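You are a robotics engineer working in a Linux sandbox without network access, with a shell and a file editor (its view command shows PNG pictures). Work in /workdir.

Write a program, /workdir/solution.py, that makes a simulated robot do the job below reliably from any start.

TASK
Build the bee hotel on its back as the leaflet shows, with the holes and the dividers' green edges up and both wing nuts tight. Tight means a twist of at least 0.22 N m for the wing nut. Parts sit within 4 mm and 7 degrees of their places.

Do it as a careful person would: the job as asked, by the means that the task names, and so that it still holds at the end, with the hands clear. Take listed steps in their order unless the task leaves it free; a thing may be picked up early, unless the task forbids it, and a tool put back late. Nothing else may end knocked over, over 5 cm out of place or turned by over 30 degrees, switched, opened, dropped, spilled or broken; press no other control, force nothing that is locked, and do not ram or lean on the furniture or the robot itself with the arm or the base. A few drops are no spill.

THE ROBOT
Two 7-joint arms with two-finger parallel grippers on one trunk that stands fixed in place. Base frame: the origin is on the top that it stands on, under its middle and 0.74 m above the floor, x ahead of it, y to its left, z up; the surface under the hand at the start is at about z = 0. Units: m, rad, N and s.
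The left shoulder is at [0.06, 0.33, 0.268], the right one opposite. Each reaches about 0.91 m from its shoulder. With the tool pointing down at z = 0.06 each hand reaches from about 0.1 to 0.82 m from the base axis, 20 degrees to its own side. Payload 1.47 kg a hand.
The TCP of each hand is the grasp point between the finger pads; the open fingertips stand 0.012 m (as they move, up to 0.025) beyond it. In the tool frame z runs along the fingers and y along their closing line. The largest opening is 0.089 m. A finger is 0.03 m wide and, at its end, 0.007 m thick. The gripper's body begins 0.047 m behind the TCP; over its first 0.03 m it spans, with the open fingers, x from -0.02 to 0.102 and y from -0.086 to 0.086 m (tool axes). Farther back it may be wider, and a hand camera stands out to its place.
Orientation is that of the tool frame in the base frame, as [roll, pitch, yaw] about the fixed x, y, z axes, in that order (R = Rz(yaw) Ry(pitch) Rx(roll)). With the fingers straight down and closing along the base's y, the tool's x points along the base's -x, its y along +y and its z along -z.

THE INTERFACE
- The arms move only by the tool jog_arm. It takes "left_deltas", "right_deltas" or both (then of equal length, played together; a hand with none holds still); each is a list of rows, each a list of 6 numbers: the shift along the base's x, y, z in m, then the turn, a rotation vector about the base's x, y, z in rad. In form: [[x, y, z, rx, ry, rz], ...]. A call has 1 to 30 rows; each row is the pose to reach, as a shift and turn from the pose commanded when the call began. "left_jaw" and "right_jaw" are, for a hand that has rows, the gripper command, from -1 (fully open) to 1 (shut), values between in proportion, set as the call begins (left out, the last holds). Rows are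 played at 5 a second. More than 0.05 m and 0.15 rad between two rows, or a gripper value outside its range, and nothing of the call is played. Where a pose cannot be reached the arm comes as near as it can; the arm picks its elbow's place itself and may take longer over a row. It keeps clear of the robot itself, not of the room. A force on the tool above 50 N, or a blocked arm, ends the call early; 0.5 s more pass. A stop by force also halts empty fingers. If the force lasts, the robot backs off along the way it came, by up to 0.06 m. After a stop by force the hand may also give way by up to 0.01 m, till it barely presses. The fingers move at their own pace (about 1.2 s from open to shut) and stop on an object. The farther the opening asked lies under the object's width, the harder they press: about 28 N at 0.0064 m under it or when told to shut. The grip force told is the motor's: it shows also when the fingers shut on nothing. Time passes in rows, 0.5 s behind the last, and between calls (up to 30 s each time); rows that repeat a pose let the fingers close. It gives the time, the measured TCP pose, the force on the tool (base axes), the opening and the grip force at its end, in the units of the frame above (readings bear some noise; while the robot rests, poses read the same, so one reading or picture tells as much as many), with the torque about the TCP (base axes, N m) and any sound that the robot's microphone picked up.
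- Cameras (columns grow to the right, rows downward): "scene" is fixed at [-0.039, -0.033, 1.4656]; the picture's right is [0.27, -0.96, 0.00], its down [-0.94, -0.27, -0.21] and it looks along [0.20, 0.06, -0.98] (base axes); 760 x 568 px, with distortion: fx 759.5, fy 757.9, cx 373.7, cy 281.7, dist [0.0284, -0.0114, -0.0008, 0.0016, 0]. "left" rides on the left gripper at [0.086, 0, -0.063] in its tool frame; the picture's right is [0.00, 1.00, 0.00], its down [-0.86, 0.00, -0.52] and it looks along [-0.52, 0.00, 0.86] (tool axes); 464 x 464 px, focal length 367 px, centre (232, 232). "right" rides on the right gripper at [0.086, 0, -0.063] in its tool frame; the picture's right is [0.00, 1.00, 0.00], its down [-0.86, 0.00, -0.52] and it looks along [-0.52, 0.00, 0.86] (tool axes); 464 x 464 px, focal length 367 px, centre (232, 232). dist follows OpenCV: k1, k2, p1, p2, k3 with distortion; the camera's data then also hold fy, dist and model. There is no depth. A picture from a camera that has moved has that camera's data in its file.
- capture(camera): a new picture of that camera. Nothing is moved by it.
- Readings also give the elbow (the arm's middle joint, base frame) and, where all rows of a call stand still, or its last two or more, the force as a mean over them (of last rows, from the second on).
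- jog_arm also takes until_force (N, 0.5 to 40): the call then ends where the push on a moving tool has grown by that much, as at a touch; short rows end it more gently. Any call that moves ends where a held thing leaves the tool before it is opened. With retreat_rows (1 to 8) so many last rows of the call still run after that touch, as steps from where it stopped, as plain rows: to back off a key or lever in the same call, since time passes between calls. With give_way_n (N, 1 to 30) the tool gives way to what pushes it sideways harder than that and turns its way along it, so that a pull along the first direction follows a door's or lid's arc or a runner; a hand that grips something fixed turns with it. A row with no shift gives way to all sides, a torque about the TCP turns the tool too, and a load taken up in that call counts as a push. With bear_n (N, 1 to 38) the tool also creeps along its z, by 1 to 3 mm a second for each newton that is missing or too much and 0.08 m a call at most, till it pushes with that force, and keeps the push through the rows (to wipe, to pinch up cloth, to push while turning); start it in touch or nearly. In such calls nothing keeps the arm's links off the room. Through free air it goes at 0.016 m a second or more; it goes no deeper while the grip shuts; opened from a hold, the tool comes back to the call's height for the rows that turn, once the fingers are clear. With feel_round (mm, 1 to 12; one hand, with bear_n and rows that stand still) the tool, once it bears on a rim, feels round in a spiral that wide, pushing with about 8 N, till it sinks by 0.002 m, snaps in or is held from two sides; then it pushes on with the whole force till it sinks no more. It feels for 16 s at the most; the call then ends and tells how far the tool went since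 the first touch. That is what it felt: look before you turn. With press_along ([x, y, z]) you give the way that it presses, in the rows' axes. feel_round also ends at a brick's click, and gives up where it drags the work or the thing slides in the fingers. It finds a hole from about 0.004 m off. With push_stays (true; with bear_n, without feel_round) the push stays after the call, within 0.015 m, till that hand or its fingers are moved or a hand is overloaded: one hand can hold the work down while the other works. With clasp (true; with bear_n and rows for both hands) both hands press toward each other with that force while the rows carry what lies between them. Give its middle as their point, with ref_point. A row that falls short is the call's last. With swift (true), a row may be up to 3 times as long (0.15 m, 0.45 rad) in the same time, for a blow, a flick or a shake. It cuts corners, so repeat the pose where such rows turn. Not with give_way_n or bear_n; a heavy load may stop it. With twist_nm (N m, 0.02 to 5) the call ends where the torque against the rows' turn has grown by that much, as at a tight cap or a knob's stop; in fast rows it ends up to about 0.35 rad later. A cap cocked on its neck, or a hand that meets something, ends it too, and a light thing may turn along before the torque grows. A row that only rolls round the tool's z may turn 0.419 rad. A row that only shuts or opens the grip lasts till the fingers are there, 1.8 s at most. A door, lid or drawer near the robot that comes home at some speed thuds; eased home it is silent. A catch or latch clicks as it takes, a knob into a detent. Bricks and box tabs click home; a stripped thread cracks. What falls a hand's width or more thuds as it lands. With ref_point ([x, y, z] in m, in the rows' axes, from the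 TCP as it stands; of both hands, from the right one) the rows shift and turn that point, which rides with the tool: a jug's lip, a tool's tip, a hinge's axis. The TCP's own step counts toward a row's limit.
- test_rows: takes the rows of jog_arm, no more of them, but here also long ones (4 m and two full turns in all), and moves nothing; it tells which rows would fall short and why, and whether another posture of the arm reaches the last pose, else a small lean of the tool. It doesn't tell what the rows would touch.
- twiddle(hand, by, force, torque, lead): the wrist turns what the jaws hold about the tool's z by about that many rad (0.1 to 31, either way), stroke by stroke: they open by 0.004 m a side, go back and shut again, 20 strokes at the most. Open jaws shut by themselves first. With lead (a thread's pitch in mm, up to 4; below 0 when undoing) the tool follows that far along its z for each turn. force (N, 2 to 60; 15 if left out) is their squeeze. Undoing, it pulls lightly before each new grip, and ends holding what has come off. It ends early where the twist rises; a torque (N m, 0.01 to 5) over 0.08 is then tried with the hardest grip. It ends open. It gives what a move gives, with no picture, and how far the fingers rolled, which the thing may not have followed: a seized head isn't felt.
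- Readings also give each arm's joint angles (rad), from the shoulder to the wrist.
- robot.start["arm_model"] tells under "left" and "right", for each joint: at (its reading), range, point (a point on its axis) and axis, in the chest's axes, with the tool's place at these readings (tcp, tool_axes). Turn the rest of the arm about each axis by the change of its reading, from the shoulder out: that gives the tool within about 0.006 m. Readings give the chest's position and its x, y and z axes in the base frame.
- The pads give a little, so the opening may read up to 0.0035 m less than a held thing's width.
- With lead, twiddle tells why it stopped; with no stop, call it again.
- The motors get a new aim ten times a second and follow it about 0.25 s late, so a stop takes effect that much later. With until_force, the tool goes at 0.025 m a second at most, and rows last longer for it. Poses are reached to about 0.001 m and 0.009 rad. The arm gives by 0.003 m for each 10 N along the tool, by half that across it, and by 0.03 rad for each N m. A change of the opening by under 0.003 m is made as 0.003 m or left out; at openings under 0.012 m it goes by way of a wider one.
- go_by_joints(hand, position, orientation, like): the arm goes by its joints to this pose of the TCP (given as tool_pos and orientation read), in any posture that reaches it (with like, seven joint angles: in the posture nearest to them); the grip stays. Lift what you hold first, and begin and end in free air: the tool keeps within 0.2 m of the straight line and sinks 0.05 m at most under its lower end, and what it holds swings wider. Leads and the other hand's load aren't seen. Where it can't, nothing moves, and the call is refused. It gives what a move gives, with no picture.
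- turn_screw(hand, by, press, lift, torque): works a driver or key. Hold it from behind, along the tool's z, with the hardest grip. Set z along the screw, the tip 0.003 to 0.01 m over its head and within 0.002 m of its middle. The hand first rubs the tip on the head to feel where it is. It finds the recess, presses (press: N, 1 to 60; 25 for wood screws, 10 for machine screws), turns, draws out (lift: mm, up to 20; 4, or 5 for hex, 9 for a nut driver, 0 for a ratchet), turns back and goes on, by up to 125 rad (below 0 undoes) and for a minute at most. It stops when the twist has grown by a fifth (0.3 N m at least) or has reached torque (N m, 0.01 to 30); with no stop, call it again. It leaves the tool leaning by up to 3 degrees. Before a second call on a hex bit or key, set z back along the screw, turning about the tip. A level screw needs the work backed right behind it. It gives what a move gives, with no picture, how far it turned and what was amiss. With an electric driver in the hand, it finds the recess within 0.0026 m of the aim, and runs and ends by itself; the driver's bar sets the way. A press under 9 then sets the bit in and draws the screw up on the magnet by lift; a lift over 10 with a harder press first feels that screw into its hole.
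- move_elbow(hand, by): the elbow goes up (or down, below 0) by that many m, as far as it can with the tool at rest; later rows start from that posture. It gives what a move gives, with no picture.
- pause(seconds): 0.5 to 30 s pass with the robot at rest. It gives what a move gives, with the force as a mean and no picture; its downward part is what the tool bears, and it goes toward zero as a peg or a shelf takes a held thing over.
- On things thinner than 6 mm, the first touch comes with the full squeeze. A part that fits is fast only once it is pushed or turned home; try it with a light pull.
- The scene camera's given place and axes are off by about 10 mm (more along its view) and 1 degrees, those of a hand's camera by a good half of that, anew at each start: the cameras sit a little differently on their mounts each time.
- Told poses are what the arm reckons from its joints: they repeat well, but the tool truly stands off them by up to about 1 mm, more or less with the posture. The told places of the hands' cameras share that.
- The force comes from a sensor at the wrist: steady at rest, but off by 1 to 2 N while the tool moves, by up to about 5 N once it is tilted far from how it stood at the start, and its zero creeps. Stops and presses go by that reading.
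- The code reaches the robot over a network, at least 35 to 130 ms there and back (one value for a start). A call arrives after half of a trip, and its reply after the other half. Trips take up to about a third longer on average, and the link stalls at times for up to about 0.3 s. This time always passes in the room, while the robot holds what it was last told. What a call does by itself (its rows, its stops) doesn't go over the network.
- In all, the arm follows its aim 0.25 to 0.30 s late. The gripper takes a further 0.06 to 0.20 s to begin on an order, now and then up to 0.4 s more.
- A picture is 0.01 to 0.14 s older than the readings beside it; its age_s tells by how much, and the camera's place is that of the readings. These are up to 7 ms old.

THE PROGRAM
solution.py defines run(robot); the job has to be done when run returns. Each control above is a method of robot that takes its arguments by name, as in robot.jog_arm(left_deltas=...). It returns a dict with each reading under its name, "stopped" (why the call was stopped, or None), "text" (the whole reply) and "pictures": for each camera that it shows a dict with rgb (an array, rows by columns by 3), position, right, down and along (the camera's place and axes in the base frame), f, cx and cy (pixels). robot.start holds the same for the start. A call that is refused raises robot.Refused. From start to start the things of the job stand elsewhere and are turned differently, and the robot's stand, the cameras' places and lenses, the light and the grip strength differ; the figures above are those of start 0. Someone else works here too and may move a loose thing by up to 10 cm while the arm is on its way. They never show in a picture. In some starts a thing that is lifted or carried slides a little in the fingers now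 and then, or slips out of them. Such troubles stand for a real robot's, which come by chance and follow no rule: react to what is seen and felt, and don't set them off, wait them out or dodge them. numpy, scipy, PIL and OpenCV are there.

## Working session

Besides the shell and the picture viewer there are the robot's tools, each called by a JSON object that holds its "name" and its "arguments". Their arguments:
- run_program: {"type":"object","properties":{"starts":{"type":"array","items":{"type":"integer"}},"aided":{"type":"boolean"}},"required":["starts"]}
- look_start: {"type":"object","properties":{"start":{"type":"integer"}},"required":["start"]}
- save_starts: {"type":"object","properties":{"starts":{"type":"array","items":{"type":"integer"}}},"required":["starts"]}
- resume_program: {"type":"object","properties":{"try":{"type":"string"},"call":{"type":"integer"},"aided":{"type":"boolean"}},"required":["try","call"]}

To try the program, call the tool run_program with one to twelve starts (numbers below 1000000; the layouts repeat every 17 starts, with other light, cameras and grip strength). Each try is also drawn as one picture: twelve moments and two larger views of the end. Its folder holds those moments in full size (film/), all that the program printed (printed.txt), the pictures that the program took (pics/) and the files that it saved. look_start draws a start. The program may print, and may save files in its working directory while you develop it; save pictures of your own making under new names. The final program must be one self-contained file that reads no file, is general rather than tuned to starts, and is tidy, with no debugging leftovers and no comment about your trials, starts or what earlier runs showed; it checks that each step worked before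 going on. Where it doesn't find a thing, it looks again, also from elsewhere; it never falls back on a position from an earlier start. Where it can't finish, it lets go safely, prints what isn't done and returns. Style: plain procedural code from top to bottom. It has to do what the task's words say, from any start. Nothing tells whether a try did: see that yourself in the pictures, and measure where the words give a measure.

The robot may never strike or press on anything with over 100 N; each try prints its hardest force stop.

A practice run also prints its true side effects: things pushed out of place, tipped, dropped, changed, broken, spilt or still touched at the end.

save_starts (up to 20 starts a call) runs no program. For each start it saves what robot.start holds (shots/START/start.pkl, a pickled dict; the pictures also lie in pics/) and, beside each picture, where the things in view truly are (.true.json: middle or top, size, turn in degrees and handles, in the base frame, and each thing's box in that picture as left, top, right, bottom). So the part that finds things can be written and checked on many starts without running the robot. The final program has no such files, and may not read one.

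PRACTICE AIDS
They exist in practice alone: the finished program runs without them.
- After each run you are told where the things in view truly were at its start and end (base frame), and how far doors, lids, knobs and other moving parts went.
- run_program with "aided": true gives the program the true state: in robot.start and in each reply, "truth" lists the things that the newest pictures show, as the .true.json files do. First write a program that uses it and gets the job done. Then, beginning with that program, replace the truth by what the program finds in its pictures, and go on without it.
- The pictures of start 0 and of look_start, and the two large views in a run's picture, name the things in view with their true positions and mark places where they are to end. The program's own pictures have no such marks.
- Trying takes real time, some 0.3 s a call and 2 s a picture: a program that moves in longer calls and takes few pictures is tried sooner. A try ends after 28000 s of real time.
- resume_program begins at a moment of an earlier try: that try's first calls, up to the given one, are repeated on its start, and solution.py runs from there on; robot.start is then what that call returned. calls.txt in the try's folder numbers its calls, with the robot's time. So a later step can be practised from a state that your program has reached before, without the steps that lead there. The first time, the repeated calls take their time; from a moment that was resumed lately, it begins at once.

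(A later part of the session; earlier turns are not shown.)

View /workdir/tmp/sheet0.png

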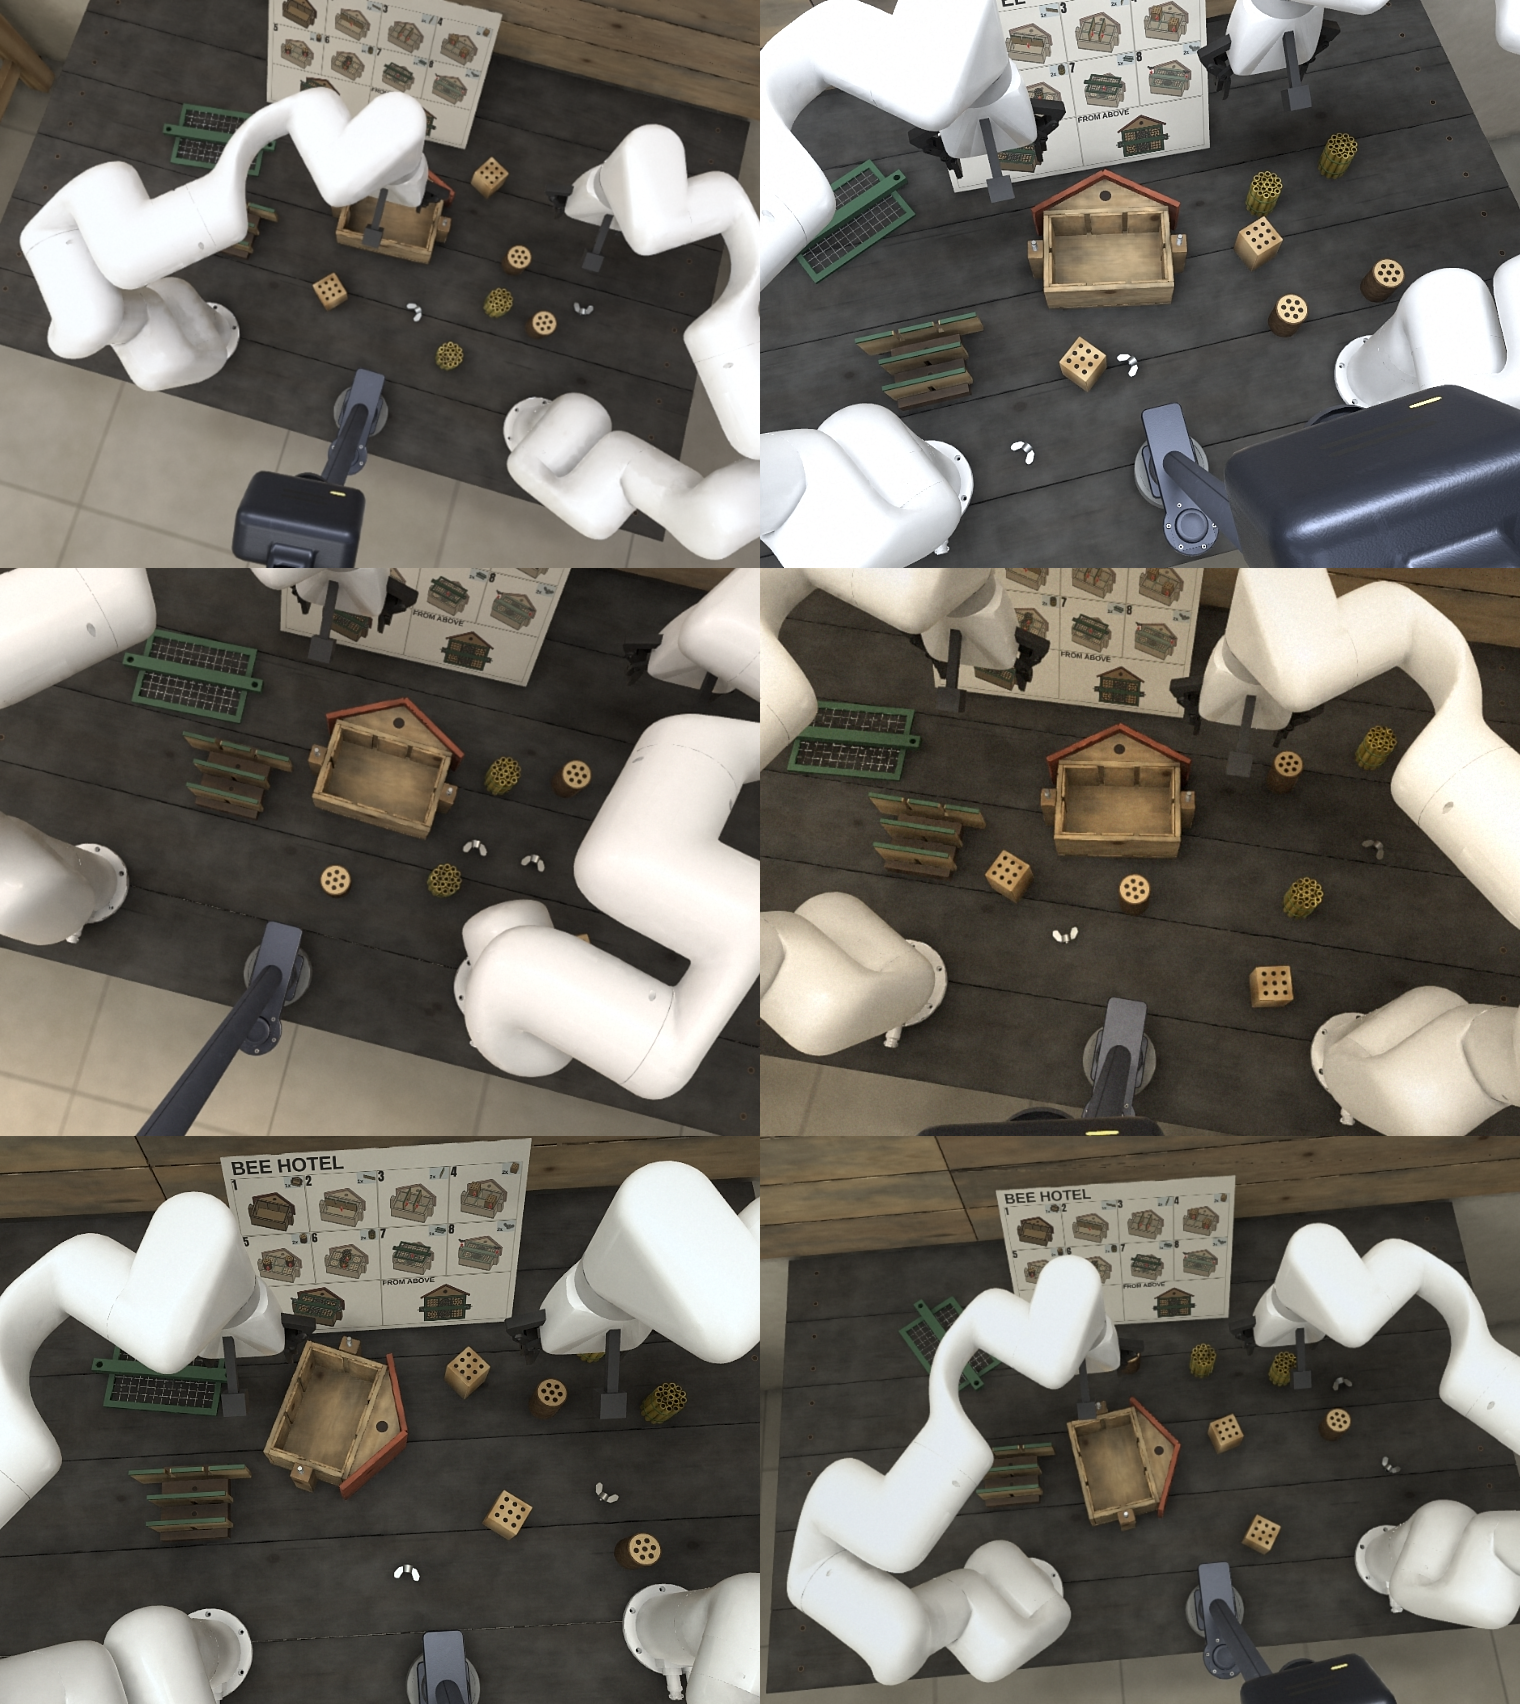

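View /workdir/tmp/sheet6.png

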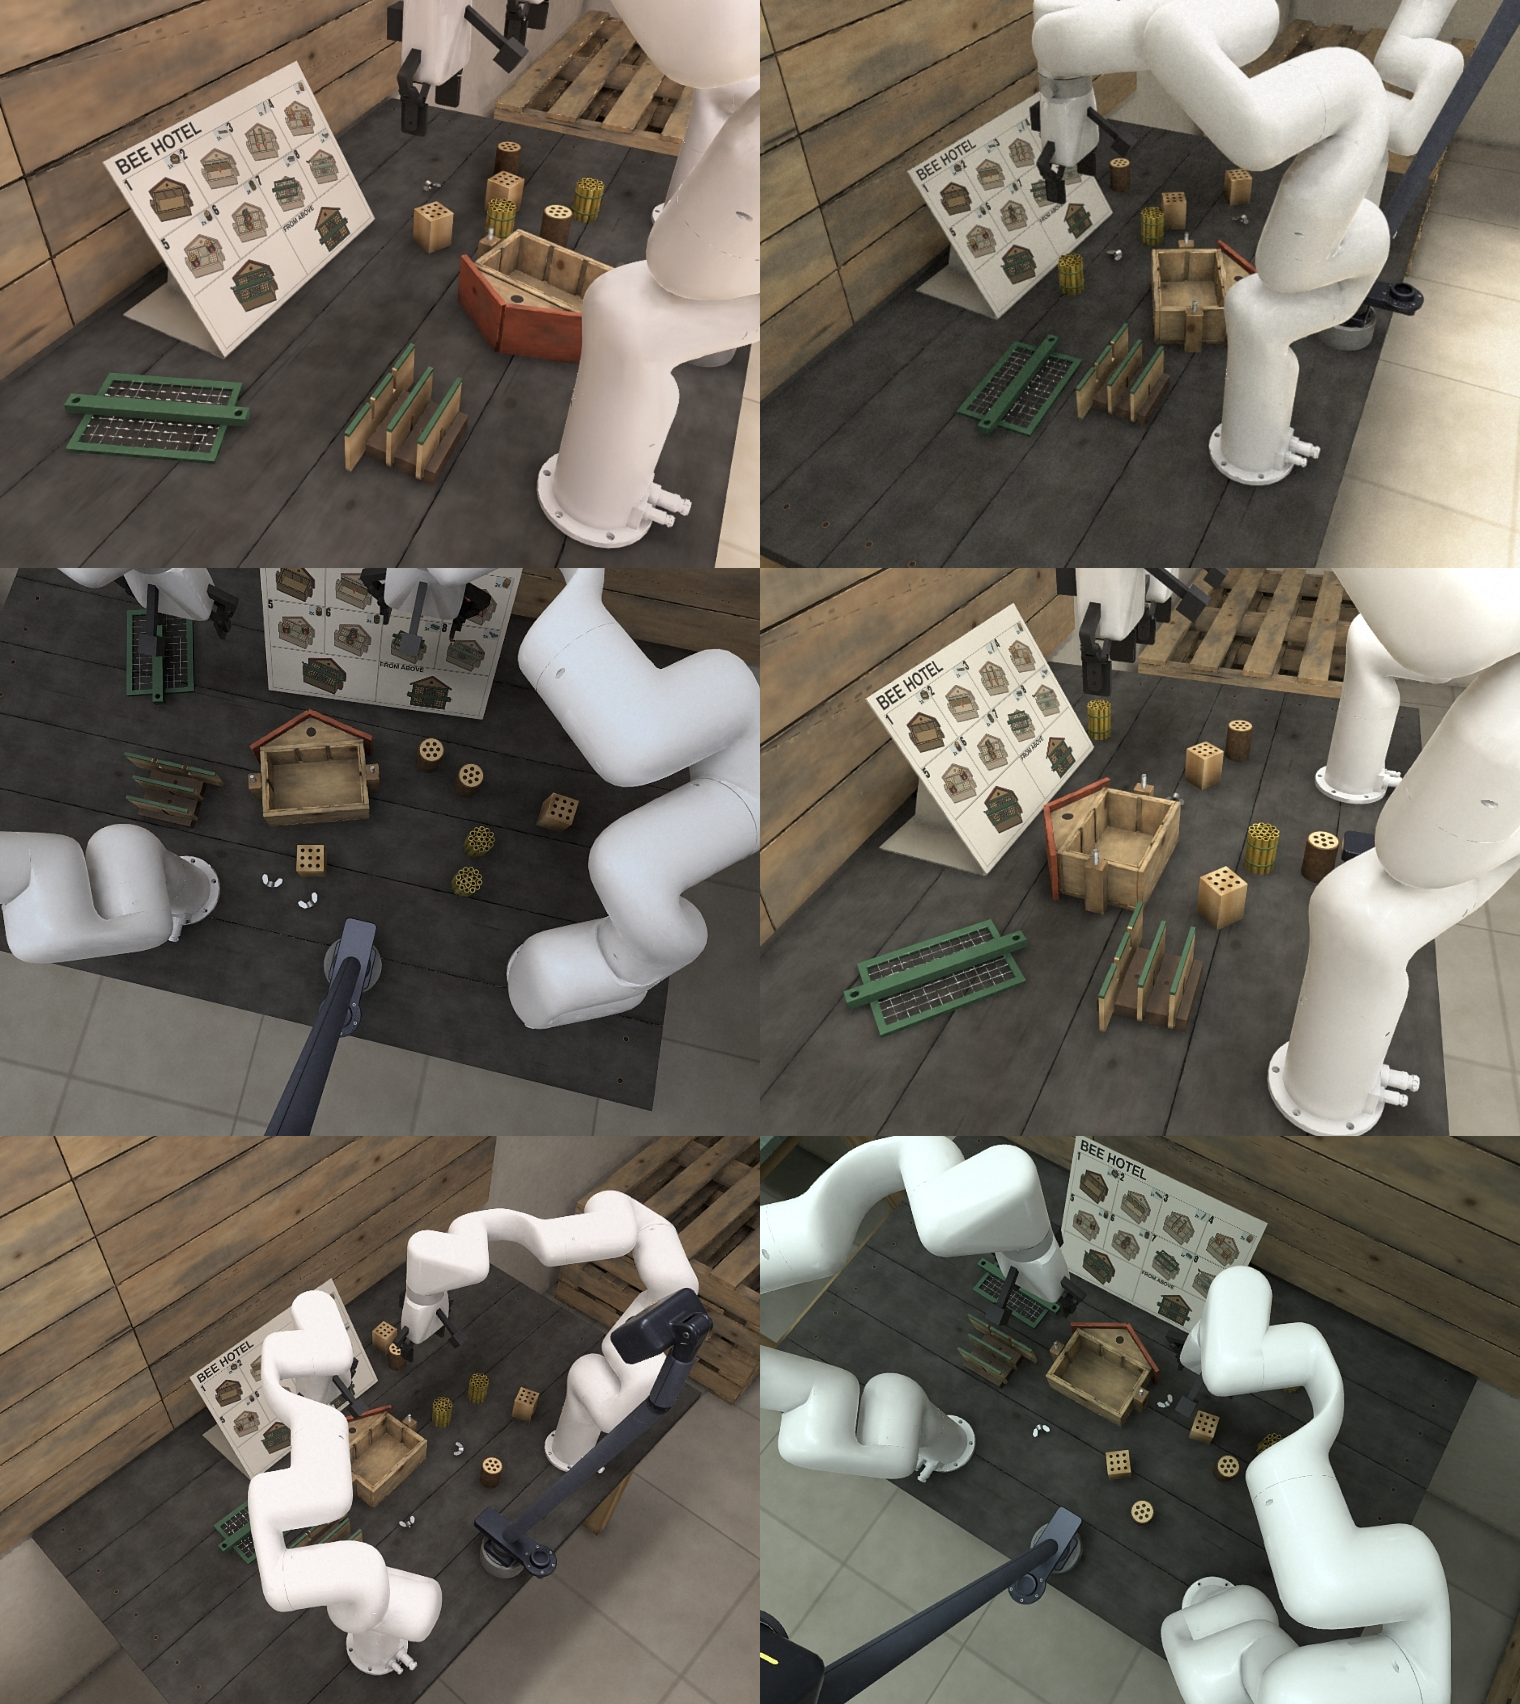

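View /workdir/tmp/sheet12.png

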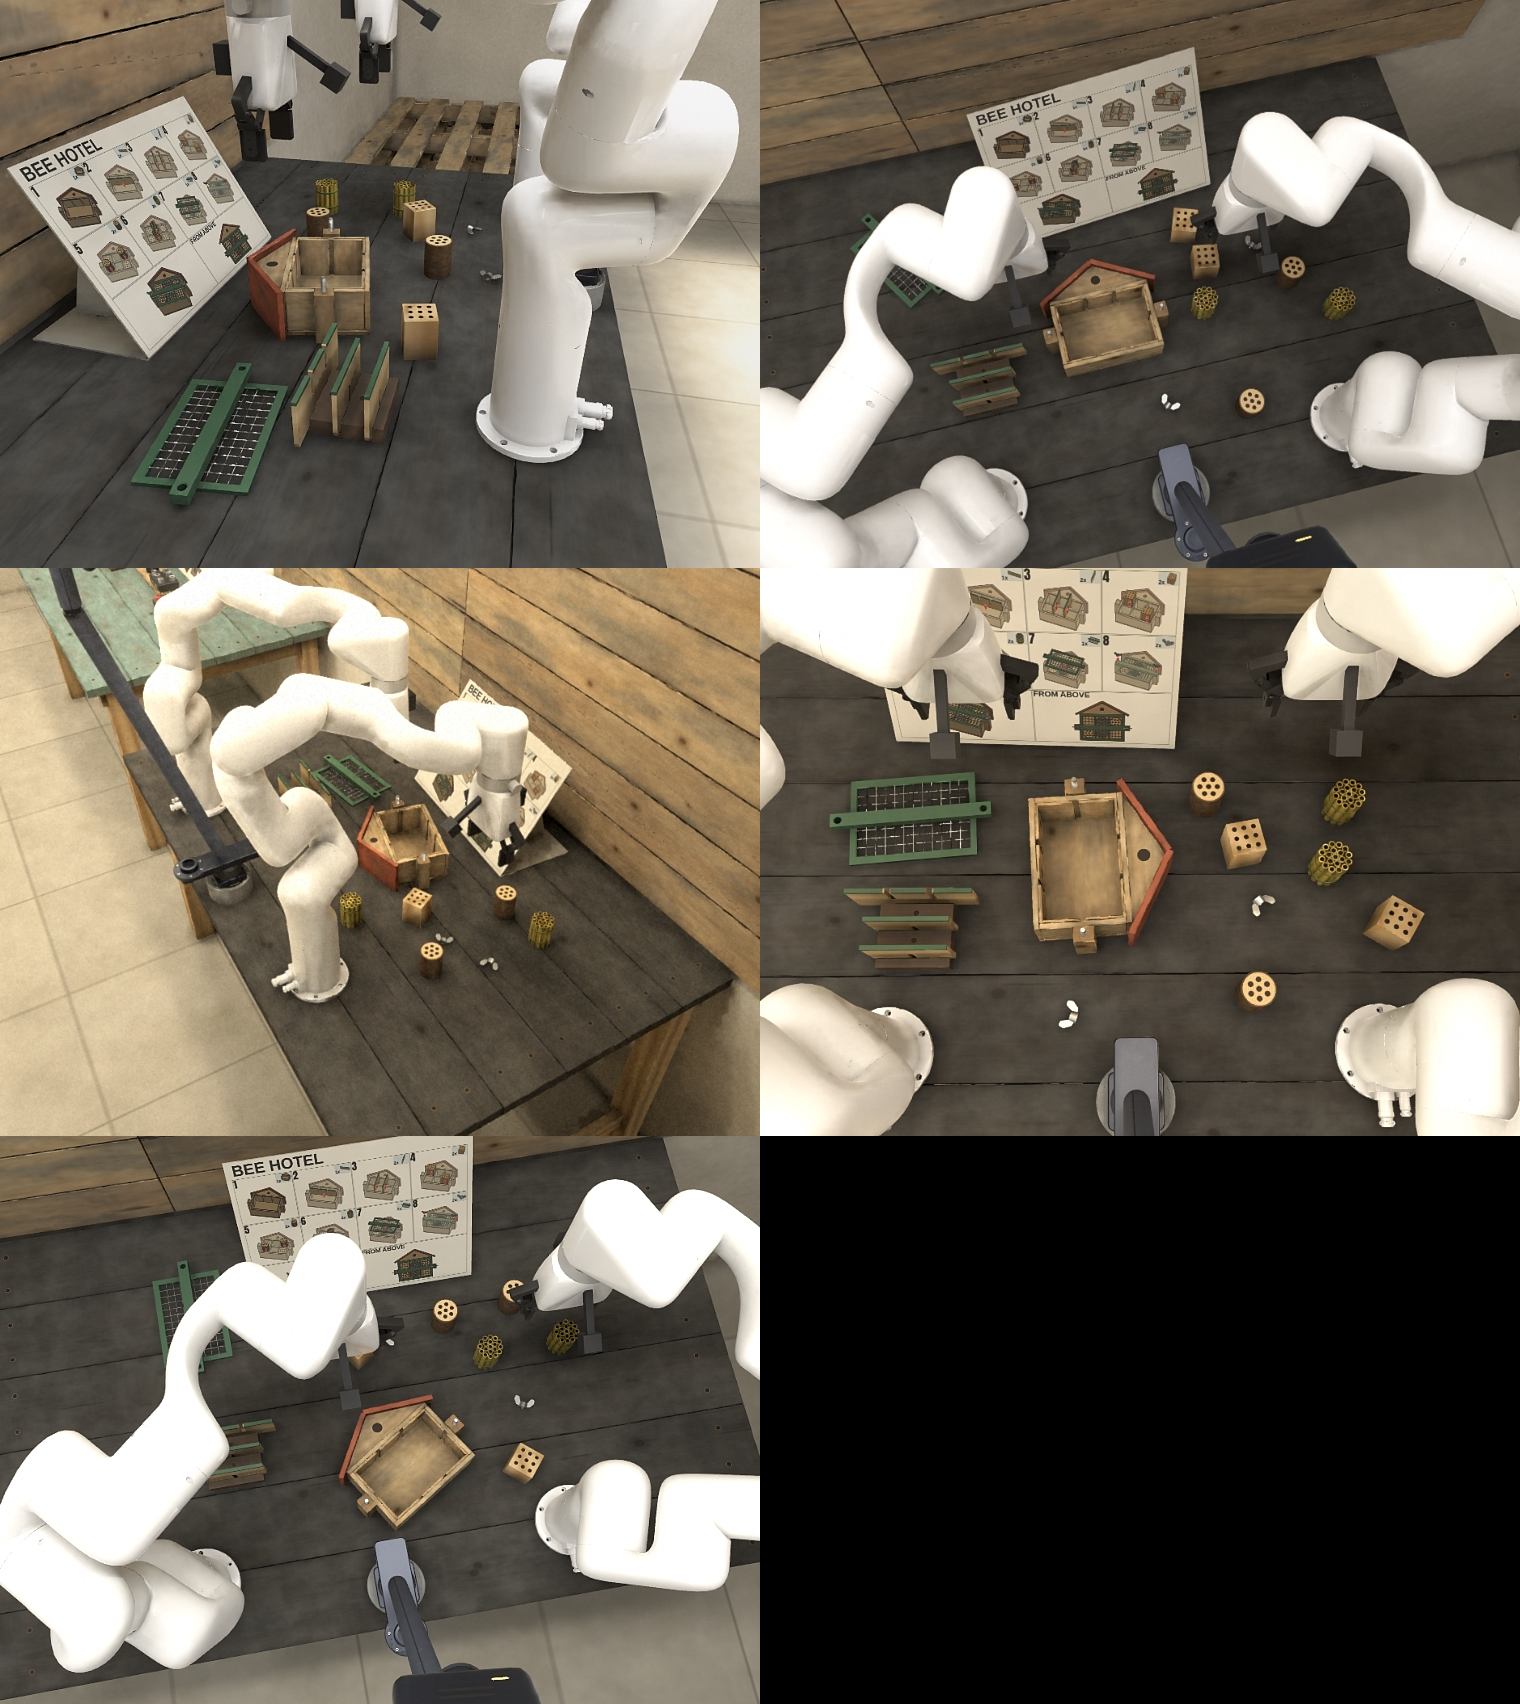

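```bash
cd /workdir; mkdir -p dev; cat > dev/base.py <<'E'
import numpy as np, cv2, pickle
from scipy.spatial.transform import Rotation as Rot
S={}
def upd(r):
    if 'left_tool_pos' in r: S['r']=r
    if r.get('truth') is not None: S['truth']=r['truth']
    return r
def pose(h):
    r=S['r']; return np.array(r[h+'_tool_pos']), Rot.from_euler('xyz',r[h+'_orientation']).as_matrix()
def Rz(a): return Rot.from_euler('z',a).as_matrix()
def down(yaw=0.,pitch=0.):
    # yaw 0: camera on the robot's side. pitch>0: camera looks steeper down
    return Rz(yaw)@Rot.from_euler('y',pitch).as_matrix()@np.diag([-1.,1,-1])
def move(h,p,R=None,jaw=None,step=0.04,rstep=0.13,hold=0,**kw):
    robot=S['robot']
    p0,R0=pose(h)
    if R is None: R=R0
    d=np.array(p)-p0; w=Rot.from_matrix(R@R0.T).as_rotvec()
    n=int(max(1,np.ceil(np.linalg.norm(d)/step),np.ceil(np.linalg.norm(w)/rstep)))
    if n+hold>30:
        move(h,p0+d/2,Rot.from_rotvec(w/2).as_matrix()@R0,jaw,step,rstep,0,**kw)
        return move(h,p,R,jaw,step,rstep,hold,**kw)
    rows=[list(map(float,np.r_[d,w]*min(1,(i+1)/n))) for i in range(n+hold)]
    a={h+'_deltas':rows}
    if jaw is not None: a[h+'_jaw']=float(jaw)
    r=upd(robot.jog_arm(**a,**kw))
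    p1,R1=pose(h)
    print(f"{r['time']:.1f} {h} to",np.round(p,4),'err',np.round((p1-p)*1000,1),round(np.linalg.norm(Rot.from_matrix(R1@R.T).as_rotvec()),3),'F',r[h+'_contact_force'],'w',r[h+'_width'],r['stopped'])
    return r
def cap(h,name=None):
    r=upd(S['robot'].capture(camera=h)); P=r['pictures'][h]
    if name:
        pickle.dump(dict(P=P,truth=r.get('truth'),pose=pose(h) if h!='scene' else None,width=S['r'].get(h+'_width')),open(name+'.pkl','wb'))
    return P
CAM=np.array([0.086,0,-0.063]); ALONG=np.array([-0.52,0,0.855]); ALONG/=np.linalg.norm(ALONG)
def look(h,t,dist,R,name=None):
    p=np.array(t)-R@(ALONG*dist+CAM)
    move(h,p,R,hold=1)
    return cap(h,name)
def things(name):
    t=S['truth']
    if isinstance(t,dict): t=t['things']
    return [x for x in t if x['name']==name]
E
cat dev/base.py > solution.py; cat >> solution.py <<'E'
def run(robot):
    S['robot']=robot; upd(robot.start)
    print(robot.start.keys()); print(type(S['truth']))
    T={n:things(n) for n in ['hotel case','leaflet','long divider','short divider','mesh guard','wing nut','drilled block','drilled log','cane bundle']}
    r=move('right',[0.3,-0.4,0.3],down())
    print(r.keys()); print(r['text'])
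    L=np.array(T['leaflet'][0]['centre'])
    move('left',[0.35,L[1],0.3],down(0,-0.3))
    look('left',L,0.42,down(0,-0.35),'leaf')
    for i,(dy,dz) in enumerate([(0.1,0.05),(-0.1,0.05),(-0.1,-0.05),(0.1,-0.05)]):
        look('left',L+[dz*0.7,dy,dz],0.25,down(0,-0.35),f'leaf{i}')
    look('left',L+[-0.06,-0.1,-0.09],0.18,down(0,-0.2),f'leaf4')
    move('left',[0.35,L[1],0.3],down(0,0))
    C=np.array(T['hotel case'][0]['centre'])
    look('left',C,0.30,down(0,0.54),'case0')
    look('left',C,0.25,down(0,0),'case1')
    look('left',C,0.25,down(-1.2,0),'case2')
    C=np.array(T['short divider'][0]['centre']);C[0]+=0.02
    look('left',C,0.25,down(0,0),'div0')
    look('left',C,0.25,down(0,0.54),'div1')
    look('left',C,0.25,down(-1.2,0),'div2')
    C=np.array(T['mesh guard'][0]['centre'])
    look('left',C,0.25,down(0,0),'g0')
    look('left',C,0.3,down(0,0.54),'g1')
    move('left',[0.3,0.4,0.3],down())
    C=np.array(T['wing nut'][0]['centre'])
    for i,y in enumerate([0,0.8,1.6]):
        look('right',C,0.16,down(y,0),f'n{i}')
    look('right',C,0.17,down(1.6,0.54),f'n3')
    move('right',[0.3,-0.3,0.3],down())
    for n in ['drilled block','drilled log','cane bundle']:
        C=np.array(sorted(T[n],key=lambda t:t['centre'][1])[0]['centre'])
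        look('right',C+[0,0,0.03],0.2,down(0,0),n.replace(' ','_'))
E
```

```text
(no output)
```

{"name": "run_program", "arguments": {"starts": [2], "aided": true}}

```text
start 2: the program ran to its end; ended at 60 s after 47 calls; force stops 0; side effects: none; picture: runs/003_start2/film.png
truly, at the start (base frame, m): hotel case middle [0.361, -0.081, 0.053], turned -92.0 degrees; long divider middle [0.318, 0.15, 0.039], turned -90.0 degrees; short divider middle [0.242, 0.15, 0.039], turned -90.0 degrees; short divider middle [0.28, 0.15, 0.039], turned -90.0 degrees; drilled block middle [0.389, -0.519, 0.033], turned -117.0 degrees; drilled block middle [0.14, -0.427, 0.033], turned -59.0 degrees; drilled log middle [0.157, -0.05, 0.033], turned 64.0 degrees; drilled log middle [0.408, -0.37, 0.033], turned -149.0 degrees; cane bundle middle [0.2, -0.212, 0.033], turned 39.0 degrees; cane bundle middle [0.386, -0.263, 0.033], turned -154.0 degrees; mesh guard middle [0.434, 0.265, 0.01], turned -87.0 degrees; wing nut middle [0.268, -0.251, 0.008], turned -88.0 degrees; wing nut middle [0.268, -0.346, 0.008], turned -96.0 degrees; leaflet middle [0.646, -0.059, 0.133], turned -89.0 degrees
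truly, at the end (base frame, m): hotel case middle [0.362, -0.075, 0.053], turned -93.0 degrees; long divider middle [0.318, 0.15, 0.039], turned -90.0 degrees; short divider middle [0.242, 0.15, 0.039], turned -90.0 degrees; short divider middle [0.28, 0.15, 0.039], turned -90.0 degrees; drilled block middle [0.389, -0.519, 0.033], turned -117.0 degrees; drilled log middle [0.157, -0.05, 0.033], turned 64.0 degrees; drilled log middle [0.408, -0.37, 0.033], turned -149.0 degrees; cane bundle middle [0.199, -0.211, 0.033], turned 43.0 degrees; cane bundle middle [0.386, -0.263, 0.033], turned -154.0 degrees; mesh guard middle [0.434, 0.265, 0.01], turned -87.0 degrees; wing nut middle [0.308, -0.321, 0.008], turned -75.0 degrees; wing nut middle [0.268, -0.346, 0.008], turned -96.0 degrees; leaflet middle [0.646, -0.059, 0.133], turned -89.0 degrees
[1.0, -0.0001, 0.0], [0.0001, 1.0, 0.0], [0.0, 0.0, 1.0]]
3.2 left to [ 0.35  -0.059  0.3  ] err [0.1 0.6 0. ] 0.005 F [0.0, 0.3, 0.1] w 0.0888 None
4.7 left to [ 0.4203 -0.059   0.3656] err [ 0.2 -0.1 -0.4] 0.004 F [-0.3, 0.1, -0.1] w 0.0888 None
6.8 left to [0.5881 0.041  0.3094] err [-0.2 -0.4  0.8] 0.005 F [0.0, 0.1, 0.0] w 0.0888 None
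8.8 left to [ 0.5881 -0.159   0.3094] err [ 0.1 -0.3  0.1] 0.008 F [-0.1, 0.1, 0.2] w 0.0888 None
10.4 left to [ 0.5181 -0.159   0.2094] err [-0.1  0.7 -0.6] 0.003 F [-0.3, 0.1, 0.0] w 0.0888 None
13.0 left to [0.5181 0.041  0.2094] err [ 0.3 -1.   0.4] 0.004 F [-0.3, -0.2, -0.2] w 0.0888 None
15.9 left to [ 0.5606 -0.159   0.1305] err [-0.1  1.   0.3] 0.007 F [-0.2, 0.1, -0.1] w 0.0888 None
18.9 left to [ 0.35  -0.059  0.3  ] err [ 0.3 -0.8 -0.9] 0.005 F [-0.3, 0.2, -0.1] w 0.0888 None
20.7 left to [ 0.4004 -0.081   0.2547] err [-0.2 -0.5  0.6] 0.003 F [0.0, -0.2, -0.1] w 0.0888 None
22.6 left to [ 0.3171 -0.081   0.2036] err [-0.2  0.5  0.1] 0.005 F [-0.3, 0.0, 0.0] w 0.0888 None
27.0 left to [ 0.3451 -0.0401  0.2036] err [ 0.5 -0.4 -0.5] 0.008 F [-0.2, -0.1, -0.1] w 0.0888 None
29.8 left to [0.2181 0.15   0.1896] err [-0.3  0.5  0. ] 0.009 F [-0.1, -0.2, -0.1] w 0.0888 None
31.8 left to [0.3018 0.15   0.1907] err [ 0.4 -0.1 -0.5] 0.006 F [0.0, -0.3, 0.0] w 0.0888 None
34.8 left to [0.2461 0.1909 0.1896] err [0.1 0.3 1. ] 0.002 F [-0.2, -0.2, -0.1] w 0.0888 None
37.7 left to [0.3901 0.265  0.1606] err [-0.3 -0.4 -0.5] 0.009 F [-0.3, -0.1, 0.0] w 0.0888 None
40.3 left to [0.4734 0.265  0.2117] err [-0.9  0.4 -0. ] 0.012 F [0.1, -0.1, -0.1] w 0.0888 None
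42.2 left to [0.3 0.4 0.3] err [-0.8  0.4 -0.3] 0.01 F [-0.3, -0.1, 0.2] w 0.0888 None
44.8 right to [ 0.2709 -0.251   0.0817] err [-0.6 -0.6 -0.2] 0.002 F [-0.2, -0.1, 0.4] w 0.0888 None
47.0 right to [ 0.27   -0.2489  0.0817] err [0.5 0.3 0.4] 0.003 F [0.1, -0.1, 0.3] w 0.0888 None
49.2 right to [ 0.2679 -0.2481  0.0817] err [ 0.4 -0.1  0.2] 0.006 F [-0.1, -0.1, 0.5] w 0.0888 None
51.2 right to [ 0.2668 -0.2107  0.0797] err [-0.4  0.   1.3] 0.014 F [-2.0, -4.5, 10.1] w 0.0899 None
54.4 right to [ 0.3 -0.3  0.3] err [-0.1 -0.5 -1.4] 0.016 F [-0.2, -0.5, -0.1] w 0.0888 None
56.6 right to [ 0.3711 -0.519   0.1709] err [-0.4  0.6  0. ] 0.002 F [-0.2, -0.1, 0.3] w 0.0888 None
58.3 right to [ 0.3901 -0.37    0.1709] err [-0.6  0.1 -0.5] 0.002 F [-0.2, -0.1, 0.0] w 0.0888 None
59.8 right to [ 0.3681 -0.263   0.1709] err [ 0.7 -0.2  0.4] 0.002 F [0.2, -0.3, 0.4] w 0.0888 None
```

```bash
cd /workdir; ls runs/003_start2 runs/003_start2/*/ | head -80; head -30 runs/003_start2/printed.txt; head -8 runs/003_start2/calls.txt; cat > dev/sheet.py <<'E'
import sys,pickle,cv2,numpy as np
def load(f):
    if f.endswith('.pkl'): 
        return np.ascontiguousarray(pickle.load(open(f,'rb'))['P']['rgb'][::-1,::-1,::-1])
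    return cv2.imread(f)
out,cols,sc=sys.argv[1],int(sys.argv[2]),float(sys.argv[3])
ims=[cv2.resize(load(f),None,fx=sc,fy=sc,interpolation=cv2.INTER_CUBIC) for f in sys.argv[4:]]
h=max(i.shape[0] for i in ims);w=max(i.shape[1] for i in ims)
ims=[cv2.copyMakeBorder(i,0,h-i.shape[0],0,w-i.shape[1],0) for i in ims]
while len(ims)%cols: ims.append(ims[0]*0)
cv2.imwrite(out,np.vstack([np.hstack(ims[i:i+cols]) for i in range(0,len(ims),cols)]))
E
cd runs/003_start2; python3 ../../dev/sheet.py ../../tmp/a.png 2 1.8 leaf0.pkl leaf1.pkl leaf3.pkl leaf4.pkl
```

```text
runs/003_start2:
calls.txt
cane_bundle.pkl
case0.pkl
case1.pkl
case2.pkl
div0.pkl
div1.pkl
div2.pkl
drilled_block.pkl
drilled_log.pkl
film
film.png
g0.pkl
g1.pkl
leaf.pkl
leaf0.pkl
leaf1.pkl
leaf2.pkl
leaf3.pkl
leaf4.pkl
n0.pkl
n1.pkl
n2.pkl
n3.pkl
pics
printed.txt
solution.py

runs/003_start2/film/:
00_0s.png
01_7s.png
02_13s.png
03_19s.png
04_27s.png
05_35s.png
06_35s.png
07_40s.png
08_47s.png
09_54s.png
10_60s.png
11_60s.png

runs/003_start2/pics/:
000_left.json
000_left.png
000_right.json
000_right.png
000_scene.json
000_scene.png
004_left.json
004_left.png
007_left.json
007_left.png
009_left.json
009_left.png
011_left.json
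011_left.png
014_left.json
014_left.png
016_left.json
016_left.png
020_left.json
020_left.png
022_left.json
022_left.png
025_left.json
025_left.png
027_left.json
027_left.png
029_left.json
029_left.png
032_left.json
032_left.png
034_left.json
034_left.png
037_left.json
037_left.png
040_right.json
040_right.png
dict_keys(['stopped', 'text', 'time', 'left_tool_pos', 'left_orientation', 'left_contact_force', 'left_moment', 'left_width', 'left_grasp_force', 'left_joint angles', 'left_elbow', 'right_tool_pos', 'right_orientation', 'right_contact_force', 'right_moment', 'right_width', 'right_grasp_force', 'right_joint angles', 'right_elbow', 'chest position', 'chest axes', 'truth', 'pictures', 'arm_model'])
<class 'list'>
1.9 right to [ 0.3 -0.4  0.3] err [-0.4  0.2  0. ] 0.003 F [0.0, 0.0, 0.5] w 0.0888 None
dict_keys(['stopped', 'text', 'time', 'left_tool_pos', 'left_orientation', 'left_contact_force', 'left_moment', 'left_width', 'left_grasp_force', 'left_joint angles', 'left_elbow', 'right_tool_pos', 'right_orientation', 'right_contact_force', 'right_moment', 'right_width', 'right_grasp_force', 'right_joint angles', 'right_elbow', "right joints allow a turn about the tool's z of", 'chest position', 'chest axes', 'truth', 'pictures'])
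time: 1.9
left_tool_pos: [0.4627, 0.008, 0.3074]
left_orientation: [-3.141, 0.0, 3.141]
left_contact_force: [0.0, 0.0, 0.0]
left_moment: [0.0, 0.0, 0.0]
left_width: 0.0888
left_grasp_force: 0.0
left_joint angles: [0.459, 0.127, 0.232, 1.663, -0.03, 1.354, -2.445]
left_elbow: [0.134, 0.2798, 0.552]
right_tool_pos: [0.2996, -0.3998, 0.3]
right_orientation: [3.14, 0.002, 3.142]
right_contact_force: [0.0, 0.0, 0.5]
right_moment: [0.01, 0.0, 0.0]
right_width: 0.0888
right_grasp_force: 0.0
right_joint angles: [-0.866, -0.892, 0.377, 2.48, 0.293, 1.518, 2.505]
right_elbow: [-0.053, -0.167, 0.49]
right joints allow a turn about the tool's z of: [1.92, -6.283]
chest position: [0.0, -0.0001, 0.2679]
chest axes: [[1.0, -0.0001, 0.0], [0.0001, 1.0, 0.0], [0.0, 0.0, 1.0]]
3.2 left to [ 0.35  -0.059  0.3  ] err [0.1 0.6 0. ] 0.005 F [0.0, 0.3, 0.1] w 0.0888 None
4.7 left to [ 0.4203 -0.059   0.3656] err [ 0.2 -0.1 -0.4] 0.004 F [-0.3, 0.1, -0.1] w 0.0888 None
6.8 left to [0.5881 0.041  0.3094] err [-0.2 -0.4  0.8] 0.005 F [0.0, 0.1, 0.0] w 0.0888 None
8.8 left to [ 0.5881 -0.159   0.3094] err [ 0.1 -0.3  0.1] 0.008 F [-0.1, 0.1, 0.2] w 0.0888 None
10.4 left to [ 0.5181 -0.159   0.2094] err [-0.1  0.7 -0.6] 0.003 F [-0.3, 0.1, 0.0] w 0.0888 None
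13.0 left to [0.5181 0.041  0.2094] err [ 0.3 -1.   0.4] 0.004 F [-0.3, -0.2, -0.2] w 0.0888 None
1 1.9 s jog_arm
2 3.2 s jog_arm
3 4.7 s jog_arm
4 4.8 s capture
5 6.8 s jog_arm
6 6.8 s capture
7 8.8 s jog_arm
8 8.8 s capture
```

View /workdir/tmp/a.png

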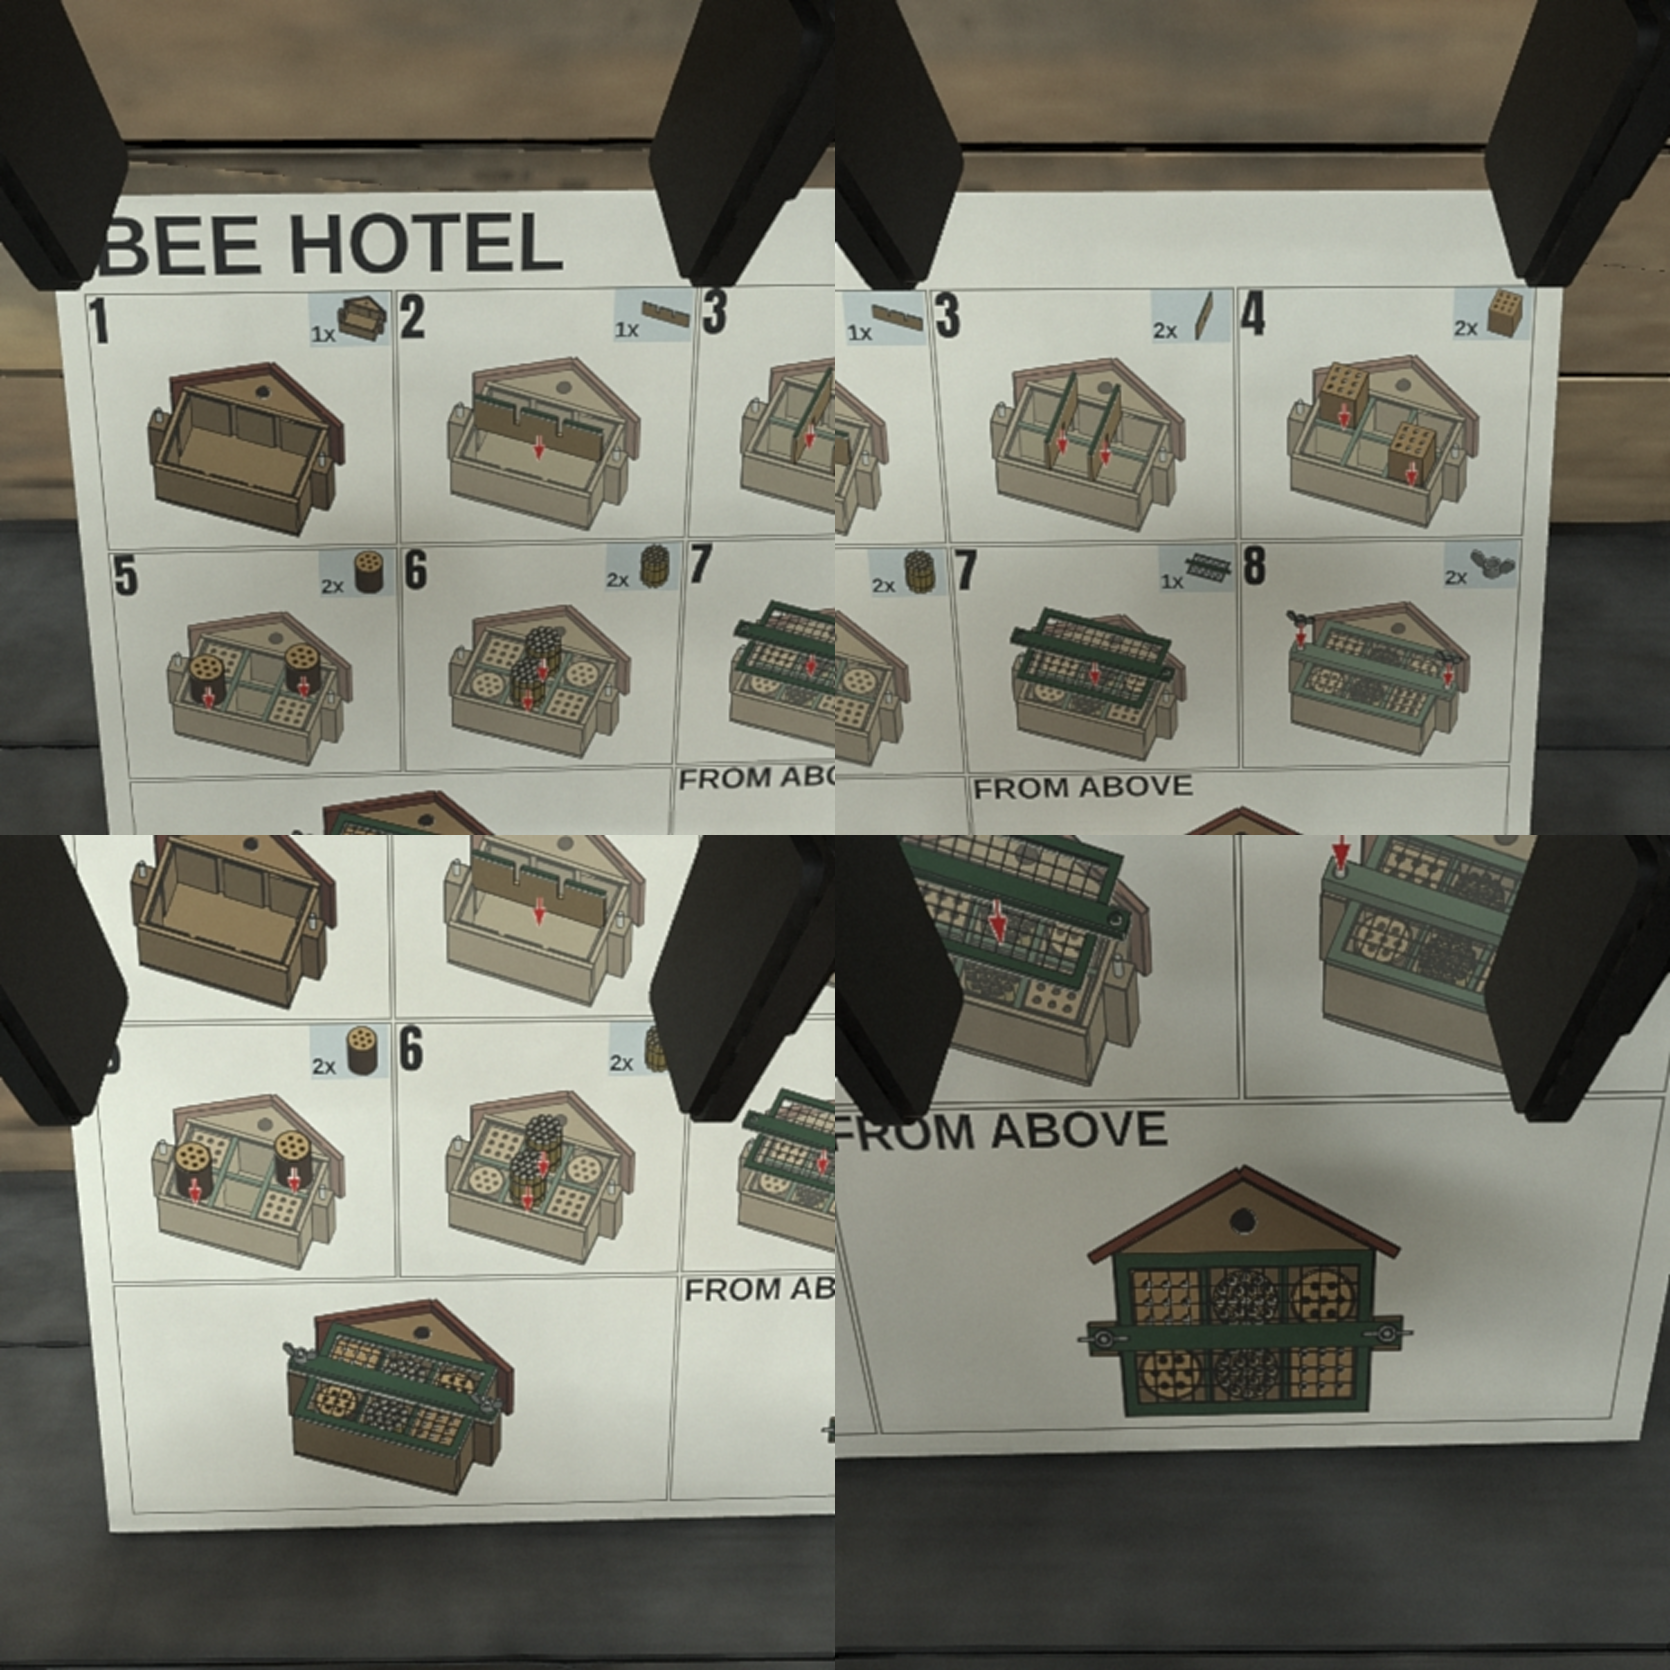

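```bash
cd /workdir/runs/003_start2; python3 ../../dev/sheet.py ../../tmp/a.png 3 1.4 case0.pkl case1.pkl case2.pkl div0.pkl div1.pkl div2.pkl;  python3 ../../dev/sheet.py ../../tmp/b.png 3 1.2 g0.pkl g1.pkl n0.pkl n1.pkl n2.pkl n3.pkl drilled_block.pkl drilled_log.pkl cane_bundle.pkl
```

```text
(no output)
```

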